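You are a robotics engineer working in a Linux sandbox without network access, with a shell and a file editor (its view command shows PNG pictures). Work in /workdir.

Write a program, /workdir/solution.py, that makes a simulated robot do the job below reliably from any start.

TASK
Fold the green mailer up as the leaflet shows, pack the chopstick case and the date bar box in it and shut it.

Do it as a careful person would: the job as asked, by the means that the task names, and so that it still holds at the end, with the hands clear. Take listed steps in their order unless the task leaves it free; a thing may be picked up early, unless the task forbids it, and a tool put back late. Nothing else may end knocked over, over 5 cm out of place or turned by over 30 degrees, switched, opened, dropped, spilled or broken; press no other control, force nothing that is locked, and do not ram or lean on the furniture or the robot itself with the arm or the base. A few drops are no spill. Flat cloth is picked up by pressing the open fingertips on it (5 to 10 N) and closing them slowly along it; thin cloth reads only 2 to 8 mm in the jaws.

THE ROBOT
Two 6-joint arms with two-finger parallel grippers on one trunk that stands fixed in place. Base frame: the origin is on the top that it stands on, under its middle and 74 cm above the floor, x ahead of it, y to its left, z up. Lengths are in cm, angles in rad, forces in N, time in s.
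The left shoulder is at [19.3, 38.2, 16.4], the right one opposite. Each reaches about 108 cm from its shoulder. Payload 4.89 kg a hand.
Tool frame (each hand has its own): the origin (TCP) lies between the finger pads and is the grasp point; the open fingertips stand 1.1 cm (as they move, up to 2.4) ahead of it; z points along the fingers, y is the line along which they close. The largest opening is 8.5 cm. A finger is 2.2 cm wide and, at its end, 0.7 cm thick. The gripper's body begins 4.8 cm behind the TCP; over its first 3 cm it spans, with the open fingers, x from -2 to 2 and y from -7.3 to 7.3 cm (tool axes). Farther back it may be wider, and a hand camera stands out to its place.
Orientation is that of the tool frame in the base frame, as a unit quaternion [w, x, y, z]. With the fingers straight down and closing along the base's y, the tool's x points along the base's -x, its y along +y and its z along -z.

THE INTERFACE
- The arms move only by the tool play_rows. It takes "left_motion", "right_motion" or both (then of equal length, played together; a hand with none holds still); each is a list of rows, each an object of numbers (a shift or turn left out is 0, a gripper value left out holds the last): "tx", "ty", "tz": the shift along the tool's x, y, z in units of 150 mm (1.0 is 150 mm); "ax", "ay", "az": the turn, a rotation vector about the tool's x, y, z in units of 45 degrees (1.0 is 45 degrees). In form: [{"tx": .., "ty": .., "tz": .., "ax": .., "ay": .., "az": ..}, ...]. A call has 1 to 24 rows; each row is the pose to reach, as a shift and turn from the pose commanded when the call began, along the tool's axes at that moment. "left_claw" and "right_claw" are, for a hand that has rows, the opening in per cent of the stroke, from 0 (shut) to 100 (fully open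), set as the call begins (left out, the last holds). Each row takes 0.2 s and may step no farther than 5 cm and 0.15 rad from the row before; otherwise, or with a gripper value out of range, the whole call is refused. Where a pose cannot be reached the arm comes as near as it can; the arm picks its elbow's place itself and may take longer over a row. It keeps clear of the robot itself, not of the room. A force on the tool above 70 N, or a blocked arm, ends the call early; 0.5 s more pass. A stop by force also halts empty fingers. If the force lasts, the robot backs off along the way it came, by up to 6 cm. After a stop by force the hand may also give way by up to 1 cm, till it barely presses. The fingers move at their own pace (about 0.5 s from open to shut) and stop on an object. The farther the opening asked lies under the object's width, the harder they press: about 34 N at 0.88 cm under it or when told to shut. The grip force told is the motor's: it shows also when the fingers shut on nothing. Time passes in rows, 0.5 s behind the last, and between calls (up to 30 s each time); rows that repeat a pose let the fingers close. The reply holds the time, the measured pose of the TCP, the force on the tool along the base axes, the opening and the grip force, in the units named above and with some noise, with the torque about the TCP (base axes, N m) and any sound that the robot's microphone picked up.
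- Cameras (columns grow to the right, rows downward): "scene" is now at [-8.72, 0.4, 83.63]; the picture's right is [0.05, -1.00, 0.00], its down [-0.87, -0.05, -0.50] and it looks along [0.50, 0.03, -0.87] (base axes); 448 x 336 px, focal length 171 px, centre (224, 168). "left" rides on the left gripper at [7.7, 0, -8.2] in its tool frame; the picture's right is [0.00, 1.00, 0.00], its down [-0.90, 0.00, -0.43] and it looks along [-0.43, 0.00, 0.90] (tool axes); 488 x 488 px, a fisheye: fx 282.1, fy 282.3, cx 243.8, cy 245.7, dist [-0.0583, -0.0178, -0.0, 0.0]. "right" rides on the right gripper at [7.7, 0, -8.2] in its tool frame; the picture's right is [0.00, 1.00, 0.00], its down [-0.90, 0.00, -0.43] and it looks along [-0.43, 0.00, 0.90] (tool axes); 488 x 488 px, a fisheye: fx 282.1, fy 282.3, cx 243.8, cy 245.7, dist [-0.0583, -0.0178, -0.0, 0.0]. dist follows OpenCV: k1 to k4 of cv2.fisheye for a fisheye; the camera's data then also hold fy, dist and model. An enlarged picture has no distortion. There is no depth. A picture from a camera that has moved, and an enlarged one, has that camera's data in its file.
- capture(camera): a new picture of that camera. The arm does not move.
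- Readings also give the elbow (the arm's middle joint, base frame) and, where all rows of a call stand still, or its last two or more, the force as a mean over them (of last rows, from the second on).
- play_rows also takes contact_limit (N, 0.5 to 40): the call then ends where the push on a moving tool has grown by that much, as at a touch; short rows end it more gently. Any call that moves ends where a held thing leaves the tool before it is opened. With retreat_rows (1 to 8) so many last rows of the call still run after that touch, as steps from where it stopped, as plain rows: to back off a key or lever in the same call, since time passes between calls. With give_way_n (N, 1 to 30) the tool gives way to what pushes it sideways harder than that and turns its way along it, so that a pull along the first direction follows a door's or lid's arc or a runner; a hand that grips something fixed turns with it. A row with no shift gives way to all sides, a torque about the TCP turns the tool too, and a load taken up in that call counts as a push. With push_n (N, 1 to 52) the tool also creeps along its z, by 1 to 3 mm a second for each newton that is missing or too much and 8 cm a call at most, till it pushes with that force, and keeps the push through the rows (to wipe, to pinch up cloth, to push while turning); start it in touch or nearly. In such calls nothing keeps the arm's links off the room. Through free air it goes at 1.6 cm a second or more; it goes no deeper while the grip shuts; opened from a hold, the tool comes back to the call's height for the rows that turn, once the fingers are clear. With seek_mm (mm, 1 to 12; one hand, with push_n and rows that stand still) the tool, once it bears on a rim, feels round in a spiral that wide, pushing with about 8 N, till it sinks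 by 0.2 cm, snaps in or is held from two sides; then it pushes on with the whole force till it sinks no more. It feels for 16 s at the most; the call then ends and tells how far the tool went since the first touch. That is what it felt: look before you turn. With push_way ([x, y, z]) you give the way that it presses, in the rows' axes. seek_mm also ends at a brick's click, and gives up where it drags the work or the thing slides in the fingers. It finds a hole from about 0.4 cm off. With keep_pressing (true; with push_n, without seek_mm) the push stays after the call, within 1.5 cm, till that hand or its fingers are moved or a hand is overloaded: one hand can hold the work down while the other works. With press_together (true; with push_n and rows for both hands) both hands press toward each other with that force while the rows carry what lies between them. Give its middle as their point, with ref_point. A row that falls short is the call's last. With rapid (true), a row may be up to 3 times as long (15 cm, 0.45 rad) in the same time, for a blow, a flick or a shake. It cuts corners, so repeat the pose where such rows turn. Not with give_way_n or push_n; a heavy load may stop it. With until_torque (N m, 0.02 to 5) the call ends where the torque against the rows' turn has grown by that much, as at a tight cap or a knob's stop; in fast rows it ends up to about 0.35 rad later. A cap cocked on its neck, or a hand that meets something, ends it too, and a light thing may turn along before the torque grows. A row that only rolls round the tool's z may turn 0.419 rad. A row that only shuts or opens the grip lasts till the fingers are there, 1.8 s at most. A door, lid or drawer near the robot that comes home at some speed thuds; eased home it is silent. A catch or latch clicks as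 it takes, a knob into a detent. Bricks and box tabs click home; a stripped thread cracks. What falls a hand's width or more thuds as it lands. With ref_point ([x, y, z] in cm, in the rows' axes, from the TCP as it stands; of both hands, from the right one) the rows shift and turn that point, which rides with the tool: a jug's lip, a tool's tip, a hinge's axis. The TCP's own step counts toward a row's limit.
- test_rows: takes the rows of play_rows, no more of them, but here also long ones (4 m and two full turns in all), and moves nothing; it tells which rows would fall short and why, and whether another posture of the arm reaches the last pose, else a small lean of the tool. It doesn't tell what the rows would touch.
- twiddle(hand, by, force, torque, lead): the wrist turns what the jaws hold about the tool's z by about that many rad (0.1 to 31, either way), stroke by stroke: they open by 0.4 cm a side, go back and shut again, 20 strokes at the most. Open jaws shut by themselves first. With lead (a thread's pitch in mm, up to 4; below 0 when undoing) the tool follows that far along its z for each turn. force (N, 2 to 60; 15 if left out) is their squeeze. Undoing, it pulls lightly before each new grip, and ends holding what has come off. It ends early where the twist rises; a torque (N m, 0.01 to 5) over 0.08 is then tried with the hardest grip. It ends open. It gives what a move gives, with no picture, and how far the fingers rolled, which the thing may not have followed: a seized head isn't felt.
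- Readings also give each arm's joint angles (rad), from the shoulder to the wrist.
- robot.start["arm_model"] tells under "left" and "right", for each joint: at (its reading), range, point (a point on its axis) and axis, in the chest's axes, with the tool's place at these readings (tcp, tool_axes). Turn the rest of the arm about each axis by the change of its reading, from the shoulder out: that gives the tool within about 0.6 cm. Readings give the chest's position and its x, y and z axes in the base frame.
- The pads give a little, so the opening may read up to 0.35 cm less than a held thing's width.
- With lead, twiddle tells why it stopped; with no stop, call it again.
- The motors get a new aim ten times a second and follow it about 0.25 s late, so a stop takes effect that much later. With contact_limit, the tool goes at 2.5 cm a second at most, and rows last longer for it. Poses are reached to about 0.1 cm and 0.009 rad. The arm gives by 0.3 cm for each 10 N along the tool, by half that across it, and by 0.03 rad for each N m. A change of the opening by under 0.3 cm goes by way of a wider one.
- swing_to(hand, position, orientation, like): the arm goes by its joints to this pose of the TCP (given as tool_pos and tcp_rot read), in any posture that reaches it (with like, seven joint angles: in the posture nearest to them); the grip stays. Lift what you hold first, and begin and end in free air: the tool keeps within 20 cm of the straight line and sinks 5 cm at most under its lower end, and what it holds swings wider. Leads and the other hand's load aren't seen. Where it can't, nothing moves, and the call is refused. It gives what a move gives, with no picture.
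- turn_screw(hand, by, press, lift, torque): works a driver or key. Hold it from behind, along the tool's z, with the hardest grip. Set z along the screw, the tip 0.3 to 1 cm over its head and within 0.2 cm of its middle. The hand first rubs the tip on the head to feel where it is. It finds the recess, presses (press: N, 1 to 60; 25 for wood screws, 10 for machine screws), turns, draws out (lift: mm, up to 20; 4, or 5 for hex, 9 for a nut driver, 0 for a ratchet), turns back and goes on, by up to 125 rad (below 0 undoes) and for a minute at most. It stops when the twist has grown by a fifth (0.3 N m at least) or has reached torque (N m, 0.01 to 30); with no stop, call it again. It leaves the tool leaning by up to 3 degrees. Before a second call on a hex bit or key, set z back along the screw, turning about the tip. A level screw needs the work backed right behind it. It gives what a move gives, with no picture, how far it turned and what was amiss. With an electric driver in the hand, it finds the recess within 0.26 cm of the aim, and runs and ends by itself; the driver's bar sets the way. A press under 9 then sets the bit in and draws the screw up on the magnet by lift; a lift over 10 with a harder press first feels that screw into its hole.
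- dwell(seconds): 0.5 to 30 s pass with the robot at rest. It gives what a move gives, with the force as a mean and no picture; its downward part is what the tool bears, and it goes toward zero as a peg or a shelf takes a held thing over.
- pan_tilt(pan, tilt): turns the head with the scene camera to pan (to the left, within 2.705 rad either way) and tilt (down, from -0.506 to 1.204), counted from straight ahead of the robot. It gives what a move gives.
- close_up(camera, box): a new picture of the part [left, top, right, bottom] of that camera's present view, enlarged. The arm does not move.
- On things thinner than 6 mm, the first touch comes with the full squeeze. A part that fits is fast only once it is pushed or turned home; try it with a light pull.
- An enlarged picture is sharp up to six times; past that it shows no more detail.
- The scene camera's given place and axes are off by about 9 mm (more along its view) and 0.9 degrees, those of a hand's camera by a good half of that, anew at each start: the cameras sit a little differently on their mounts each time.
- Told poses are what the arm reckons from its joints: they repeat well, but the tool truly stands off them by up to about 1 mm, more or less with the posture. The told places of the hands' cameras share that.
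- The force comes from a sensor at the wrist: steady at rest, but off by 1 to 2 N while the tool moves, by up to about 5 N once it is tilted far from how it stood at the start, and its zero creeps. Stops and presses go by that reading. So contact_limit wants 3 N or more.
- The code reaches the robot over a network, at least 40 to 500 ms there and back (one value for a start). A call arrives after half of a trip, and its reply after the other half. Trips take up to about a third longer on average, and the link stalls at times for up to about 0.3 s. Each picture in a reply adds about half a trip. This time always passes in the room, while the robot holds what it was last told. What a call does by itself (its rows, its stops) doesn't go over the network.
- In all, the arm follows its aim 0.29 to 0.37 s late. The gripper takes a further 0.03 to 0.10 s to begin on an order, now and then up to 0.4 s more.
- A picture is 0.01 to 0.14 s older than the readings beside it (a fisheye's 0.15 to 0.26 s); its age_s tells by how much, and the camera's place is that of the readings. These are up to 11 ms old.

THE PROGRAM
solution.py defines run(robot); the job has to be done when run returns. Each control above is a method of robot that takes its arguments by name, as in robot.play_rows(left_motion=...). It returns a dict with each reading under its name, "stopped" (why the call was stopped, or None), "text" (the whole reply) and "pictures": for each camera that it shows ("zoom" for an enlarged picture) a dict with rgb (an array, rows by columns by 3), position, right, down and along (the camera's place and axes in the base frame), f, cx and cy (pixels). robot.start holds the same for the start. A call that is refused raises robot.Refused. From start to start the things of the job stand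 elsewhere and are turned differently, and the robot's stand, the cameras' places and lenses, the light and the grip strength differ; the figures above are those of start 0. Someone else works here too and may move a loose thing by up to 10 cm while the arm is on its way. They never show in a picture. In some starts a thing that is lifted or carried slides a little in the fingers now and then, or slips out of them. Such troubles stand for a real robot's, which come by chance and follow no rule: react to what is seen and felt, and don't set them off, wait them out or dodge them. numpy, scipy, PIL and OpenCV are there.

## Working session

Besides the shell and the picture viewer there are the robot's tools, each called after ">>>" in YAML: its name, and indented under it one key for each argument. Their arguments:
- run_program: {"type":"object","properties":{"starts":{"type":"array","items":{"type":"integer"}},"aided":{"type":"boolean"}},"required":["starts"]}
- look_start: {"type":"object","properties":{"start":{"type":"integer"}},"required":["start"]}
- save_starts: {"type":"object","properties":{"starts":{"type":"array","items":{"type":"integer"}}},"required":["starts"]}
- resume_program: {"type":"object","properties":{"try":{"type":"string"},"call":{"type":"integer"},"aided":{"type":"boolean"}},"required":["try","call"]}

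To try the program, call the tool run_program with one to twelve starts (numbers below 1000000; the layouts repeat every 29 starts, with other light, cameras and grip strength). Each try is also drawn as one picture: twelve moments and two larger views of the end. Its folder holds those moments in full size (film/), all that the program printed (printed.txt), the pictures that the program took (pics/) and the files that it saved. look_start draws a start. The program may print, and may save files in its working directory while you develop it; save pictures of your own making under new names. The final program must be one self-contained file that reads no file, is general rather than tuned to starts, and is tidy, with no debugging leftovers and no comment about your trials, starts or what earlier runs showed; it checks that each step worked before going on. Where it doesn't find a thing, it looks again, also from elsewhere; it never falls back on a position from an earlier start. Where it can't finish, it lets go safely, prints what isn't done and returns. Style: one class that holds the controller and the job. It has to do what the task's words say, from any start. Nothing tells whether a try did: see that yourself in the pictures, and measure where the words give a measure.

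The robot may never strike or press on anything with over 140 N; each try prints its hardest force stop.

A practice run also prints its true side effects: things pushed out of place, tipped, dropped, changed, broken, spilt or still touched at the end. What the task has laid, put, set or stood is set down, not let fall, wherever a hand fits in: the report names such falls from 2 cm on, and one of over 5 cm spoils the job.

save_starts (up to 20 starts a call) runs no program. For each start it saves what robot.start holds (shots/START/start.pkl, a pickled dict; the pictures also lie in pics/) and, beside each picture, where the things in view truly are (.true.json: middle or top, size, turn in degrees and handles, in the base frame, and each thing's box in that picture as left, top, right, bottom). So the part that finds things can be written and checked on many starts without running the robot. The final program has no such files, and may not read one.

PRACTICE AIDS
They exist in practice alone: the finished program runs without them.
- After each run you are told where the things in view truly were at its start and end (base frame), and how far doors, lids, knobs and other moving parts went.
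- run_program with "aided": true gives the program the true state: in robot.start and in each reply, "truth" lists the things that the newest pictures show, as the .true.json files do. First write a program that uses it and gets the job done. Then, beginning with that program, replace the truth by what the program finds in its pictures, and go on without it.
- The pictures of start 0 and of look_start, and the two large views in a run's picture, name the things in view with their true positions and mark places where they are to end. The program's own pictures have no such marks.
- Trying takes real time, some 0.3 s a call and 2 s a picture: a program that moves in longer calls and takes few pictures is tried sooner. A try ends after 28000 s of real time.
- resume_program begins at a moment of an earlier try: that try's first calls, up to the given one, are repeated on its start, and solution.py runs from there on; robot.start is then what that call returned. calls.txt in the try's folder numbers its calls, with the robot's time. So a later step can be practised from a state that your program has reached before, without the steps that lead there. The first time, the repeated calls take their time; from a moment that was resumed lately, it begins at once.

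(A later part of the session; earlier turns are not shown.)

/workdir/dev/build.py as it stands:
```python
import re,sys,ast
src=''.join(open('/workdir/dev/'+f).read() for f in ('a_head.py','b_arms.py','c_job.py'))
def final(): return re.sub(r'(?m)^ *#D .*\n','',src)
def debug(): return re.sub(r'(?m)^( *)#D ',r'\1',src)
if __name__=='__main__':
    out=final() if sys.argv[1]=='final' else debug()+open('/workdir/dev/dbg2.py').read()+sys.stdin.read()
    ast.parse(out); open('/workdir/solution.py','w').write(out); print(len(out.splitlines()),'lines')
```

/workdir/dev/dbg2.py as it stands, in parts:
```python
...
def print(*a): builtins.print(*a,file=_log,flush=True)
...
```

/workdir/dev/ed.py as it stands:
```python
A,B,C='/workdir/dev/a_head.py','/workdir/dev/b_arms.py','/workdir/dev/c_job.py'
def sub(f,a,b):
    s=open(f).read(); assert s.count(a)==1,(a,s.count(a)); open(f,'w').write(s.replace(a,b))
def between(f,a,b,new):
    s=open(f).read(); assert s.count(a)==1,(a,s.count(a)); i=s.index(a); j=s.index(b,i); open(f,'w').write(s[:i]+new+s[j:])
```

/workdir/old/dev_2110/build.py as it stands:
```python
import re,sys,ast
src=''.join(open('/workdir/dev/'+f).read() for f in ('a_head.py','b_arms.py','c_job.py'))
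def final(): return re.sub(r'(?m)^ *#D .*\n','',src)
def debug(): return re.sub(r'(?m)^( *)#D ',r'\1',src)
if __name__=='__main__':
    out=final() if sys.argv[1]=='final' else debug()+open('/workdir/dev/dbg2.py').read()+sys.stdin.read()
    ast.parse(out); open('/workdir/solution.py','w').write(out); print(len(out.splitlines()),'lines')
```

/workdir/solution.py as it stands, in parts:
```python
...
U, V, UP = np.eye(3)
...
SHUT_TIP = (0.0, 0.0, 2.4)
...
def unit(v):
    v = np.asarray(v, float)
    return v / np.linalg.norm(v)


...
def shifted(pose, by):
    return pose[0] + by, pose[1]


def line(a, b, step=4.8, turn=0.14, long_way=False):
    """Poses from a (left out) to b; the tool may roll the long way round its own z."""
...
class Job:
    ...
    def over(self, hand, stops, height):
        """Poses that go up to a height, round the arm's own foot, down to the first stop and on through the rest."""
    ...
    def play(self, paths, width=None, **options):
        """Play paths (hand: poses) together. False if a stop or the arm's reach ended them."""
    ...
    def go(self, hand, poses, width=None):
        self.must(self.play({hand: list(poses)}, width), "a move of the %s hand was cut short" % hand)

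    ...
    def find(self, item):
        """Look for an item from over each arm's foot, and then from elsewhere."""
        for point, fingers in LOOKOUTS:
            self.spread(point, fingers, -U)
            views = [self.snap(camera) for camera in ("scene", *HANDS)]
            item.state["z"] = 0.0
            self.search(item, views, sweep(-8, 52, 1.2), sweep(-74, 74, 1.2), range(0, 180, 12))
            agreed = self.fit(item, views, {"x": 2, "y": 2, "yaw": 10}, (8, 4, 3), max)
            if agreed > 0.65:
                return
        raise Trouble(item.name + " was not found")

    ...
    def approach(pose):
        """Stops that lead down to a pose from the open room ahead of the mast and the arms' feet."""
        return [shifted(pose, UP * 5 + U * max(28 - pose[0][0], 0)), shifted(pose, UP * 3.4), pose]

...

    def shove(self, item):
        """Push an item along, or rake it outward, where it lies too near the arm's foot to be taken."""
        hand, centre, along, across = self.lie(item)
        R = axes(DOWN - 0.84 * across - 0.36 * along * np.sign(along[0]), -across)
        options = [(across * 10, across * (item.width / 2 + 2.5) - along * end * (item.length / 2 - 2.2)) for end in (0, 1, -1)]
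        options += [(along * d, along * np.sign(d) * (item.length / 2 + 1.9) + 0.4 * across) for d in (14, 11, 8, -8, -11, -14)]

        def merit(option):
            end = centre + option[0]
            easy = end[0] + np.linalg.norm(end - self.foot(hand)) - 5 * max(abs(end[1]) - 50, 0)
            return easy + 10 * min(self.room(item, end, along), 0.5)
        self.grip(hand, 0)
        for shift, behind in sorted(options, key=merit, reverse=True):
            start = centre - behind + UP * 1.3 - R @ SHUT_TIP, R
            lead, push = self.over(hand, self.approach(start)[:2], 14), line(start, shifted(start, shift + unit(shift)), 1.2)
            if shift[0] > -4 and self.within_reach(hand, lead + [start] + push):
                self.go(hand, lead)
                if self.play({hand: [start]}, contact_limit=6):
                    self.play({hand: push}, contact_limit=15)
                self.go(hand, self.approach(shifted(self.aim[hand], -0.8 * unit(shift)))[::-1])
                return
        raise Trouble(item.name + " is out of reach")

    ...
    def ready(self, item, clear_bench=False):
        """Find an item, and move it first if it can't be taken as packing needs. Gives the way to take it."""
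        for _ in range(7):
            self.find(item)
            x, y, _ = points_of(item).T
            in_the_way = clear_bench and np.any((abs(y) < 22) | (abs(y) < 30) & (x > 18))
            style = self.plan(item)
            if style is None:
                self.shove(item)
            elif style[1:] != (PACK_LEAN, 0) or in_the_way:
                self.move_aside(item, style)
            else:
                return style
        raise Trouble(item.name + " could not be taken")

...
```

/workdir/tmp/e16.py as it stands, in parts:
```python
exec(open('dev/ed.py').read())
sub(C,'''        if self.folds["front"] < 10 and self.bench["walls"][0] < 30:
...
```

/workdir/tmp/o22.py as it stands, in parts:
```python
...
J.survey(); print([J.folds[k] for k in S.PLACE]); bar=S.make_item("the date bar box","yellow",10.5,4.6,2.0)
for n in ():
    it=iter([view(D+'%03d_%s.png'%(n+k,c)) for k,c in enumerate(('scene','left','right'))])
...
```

View /workdir/tmp/m.png

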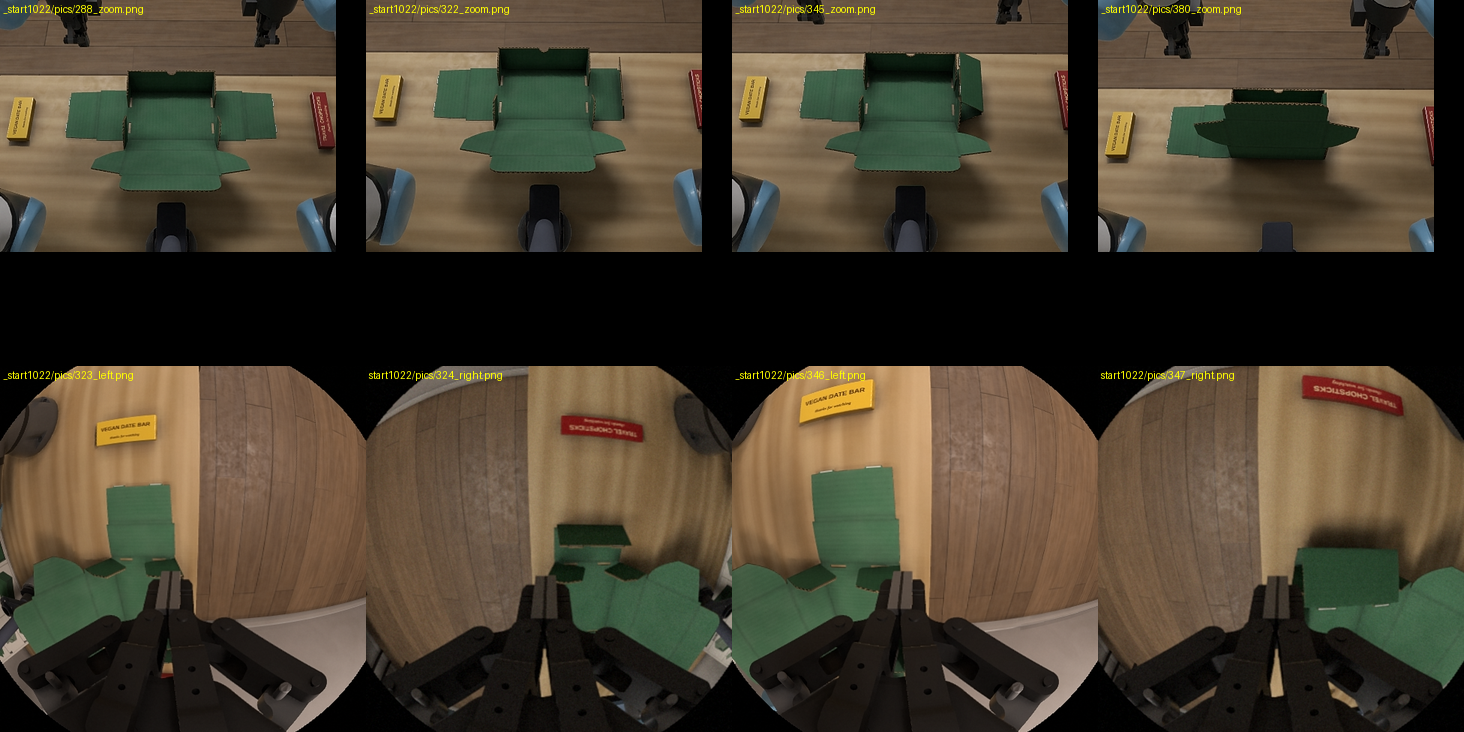

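```bash
cd /workdir && python3 - <<'E'
exec(open('dev/ed.py').read())
sub(C,'{"x": 2, "y": 2, "yaw": 10}, (8, 4, 3), max)','{"x": 2, "y": 2, "yaw": 10}, which_picture=max)')
sub(C,'if agreed > 0.65:','if agreed > 0.7:')
sub(C,'''    def shove(self, item):
        """Push an item along, or rake it outward, where it lies too near the arm's foot to be taken."""''','''    def shove(self, item, gap):
        """Push an item along, or rake it outward, where it lies too near the arm's foot to be taken.

        The fingers come down by this gap farther from it than they need to. False if they land on it.
        """''')
sub(C,'''            start = centre - behind + UP * 1.3 - R @ SHUT_TIP, R
            lead, push = self.over(hand, self.approach(start)[:2], 14), line(start, shifted(start, shift + unit(shift)), 1.2)
''','''            way = unit(shift)
            start = centre - behind - gap * way + UP * 1.3 - R @ SHUT_TIP, R
            lead, push = self.over(hand, self.approach(start)[:2], 14), line(start, shifted(start, shift + (1 + gap) * way), 1.2)
''')
sub(C,'''                if self.play({hand: [start]}, contact_limit=6):
                    self.play({hand: push}, contact_limit=15)
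                self.go(hand, self.approach(shifted(self.aim[hand], -0.8 * unit(shift)))[::-1])
                return
''','''                down = self.play({hand: [start]}, contact_limit=6)
                if down:
                    self.play({hand: push}, contact_limit=15)
                self.go(hand, self.approach(shifted(self.aim[hand], -0.8 * way))[::-1])
                return down
''')
sub(C,'''Gives the way to take it."""
        for _ in range(7):''','''Gives the way to take it."""
        gap = 0.0
        for _ in range(7):''')
sub(C,'                self.shove(item)\n','                gap = 0.0 if self.shove(item, gap) else 2.5 - gap\n')
E
python3 dev/build.py final; awk 'length>140{print FILENAME": "FNR": "length}' solution.py; diff tmp/final_054.py solution.py; python3 -c "import ast;ast.parse(open('solution.py').read());print('ok')"; sed -i 's/^for n in ():/for n in (19,34,48,63,77,91,105):/; /^out=\[\]/,$d' tmp/o22.py; python3 tmp/o22.py; cp solution.py tmp/final_055.py
```

```text
1352 lines
652,653c652,653
<             agreed = self.fit(item, views, {"x": 2, "y": 2, "yaw": 10}, (8, 4, 3), max)
<             if agreed > 0.65:
---
>             agreed = self.fit(item, views, {"x": 2, "y": 2, "yaw": 10}, which_picture=max)
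>             if agreed > 0.7:
696,697c696,700
<     def shove(self, item):
<         """Push an item along, or rake it outward, where it lies too near the arm's foot to be taken."""
---
>     def shove(self, item, gap):
>         """Push an item along, or rake it outward, where it lies too near the arm's foot to be taken.
> 
>         The fingers come down by this gap farther from it than they need to. False if they land on it.
>         """
709,710c712,714
<             start = centre - behind + UP * 1.3 - R @ SHUT_TIP, R
<             lead, push = self.over(hand, self.approach(start)[:2], 14), line(start, shifted(start, shift + unit(shift)), 1.2)
---
>             way = unit(shift)
>             start = centre - behind - gap * way + UP * 1.3 - R @ SHUT_TIP, R
>             lead, push = self.over(hand, self.approach(start)[:2], 14), line(start, shifted(start, shift + (1 + gap) * way), 1.2)
713c717,718
<                 if self.play({hand: [start]}, contact_limit=6):
---
>                 down = self.play({hand: [start]}, contact_limit=6)
>                 if down:
715,716c720,721
<                 self.go(hand, self.approach(shifted(self.aim[hand], -0.8 * unit(shift)))[::-1])
<                 return
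---
>                 self.go(hand, self.approach(shifted(self.aim[hand], -0.8 * way))[::-1])
>                 return down
755a761
>         gap = 0.0
762c768
<                 self.shove(item)
---
>                 gap = 0.0 if self.shove(item, gap) else 2.5 - gap
ok
[np.float64(21.005435307517857), np.float64(-7.984603992420334), np.float64(55.19610978704933)]
19 [ 1.67 27.95  3.06]
34 [ 1.62 27.94  4.44]
48 [ 1.6  27.96  3.99]
63 [ 1.45 27.9   4.73]
77 [ 1.31 27.91  3.92]
91 [ 1.47 27.81  3.8 ]
105 [ 1.36 27.81  4.18]
```

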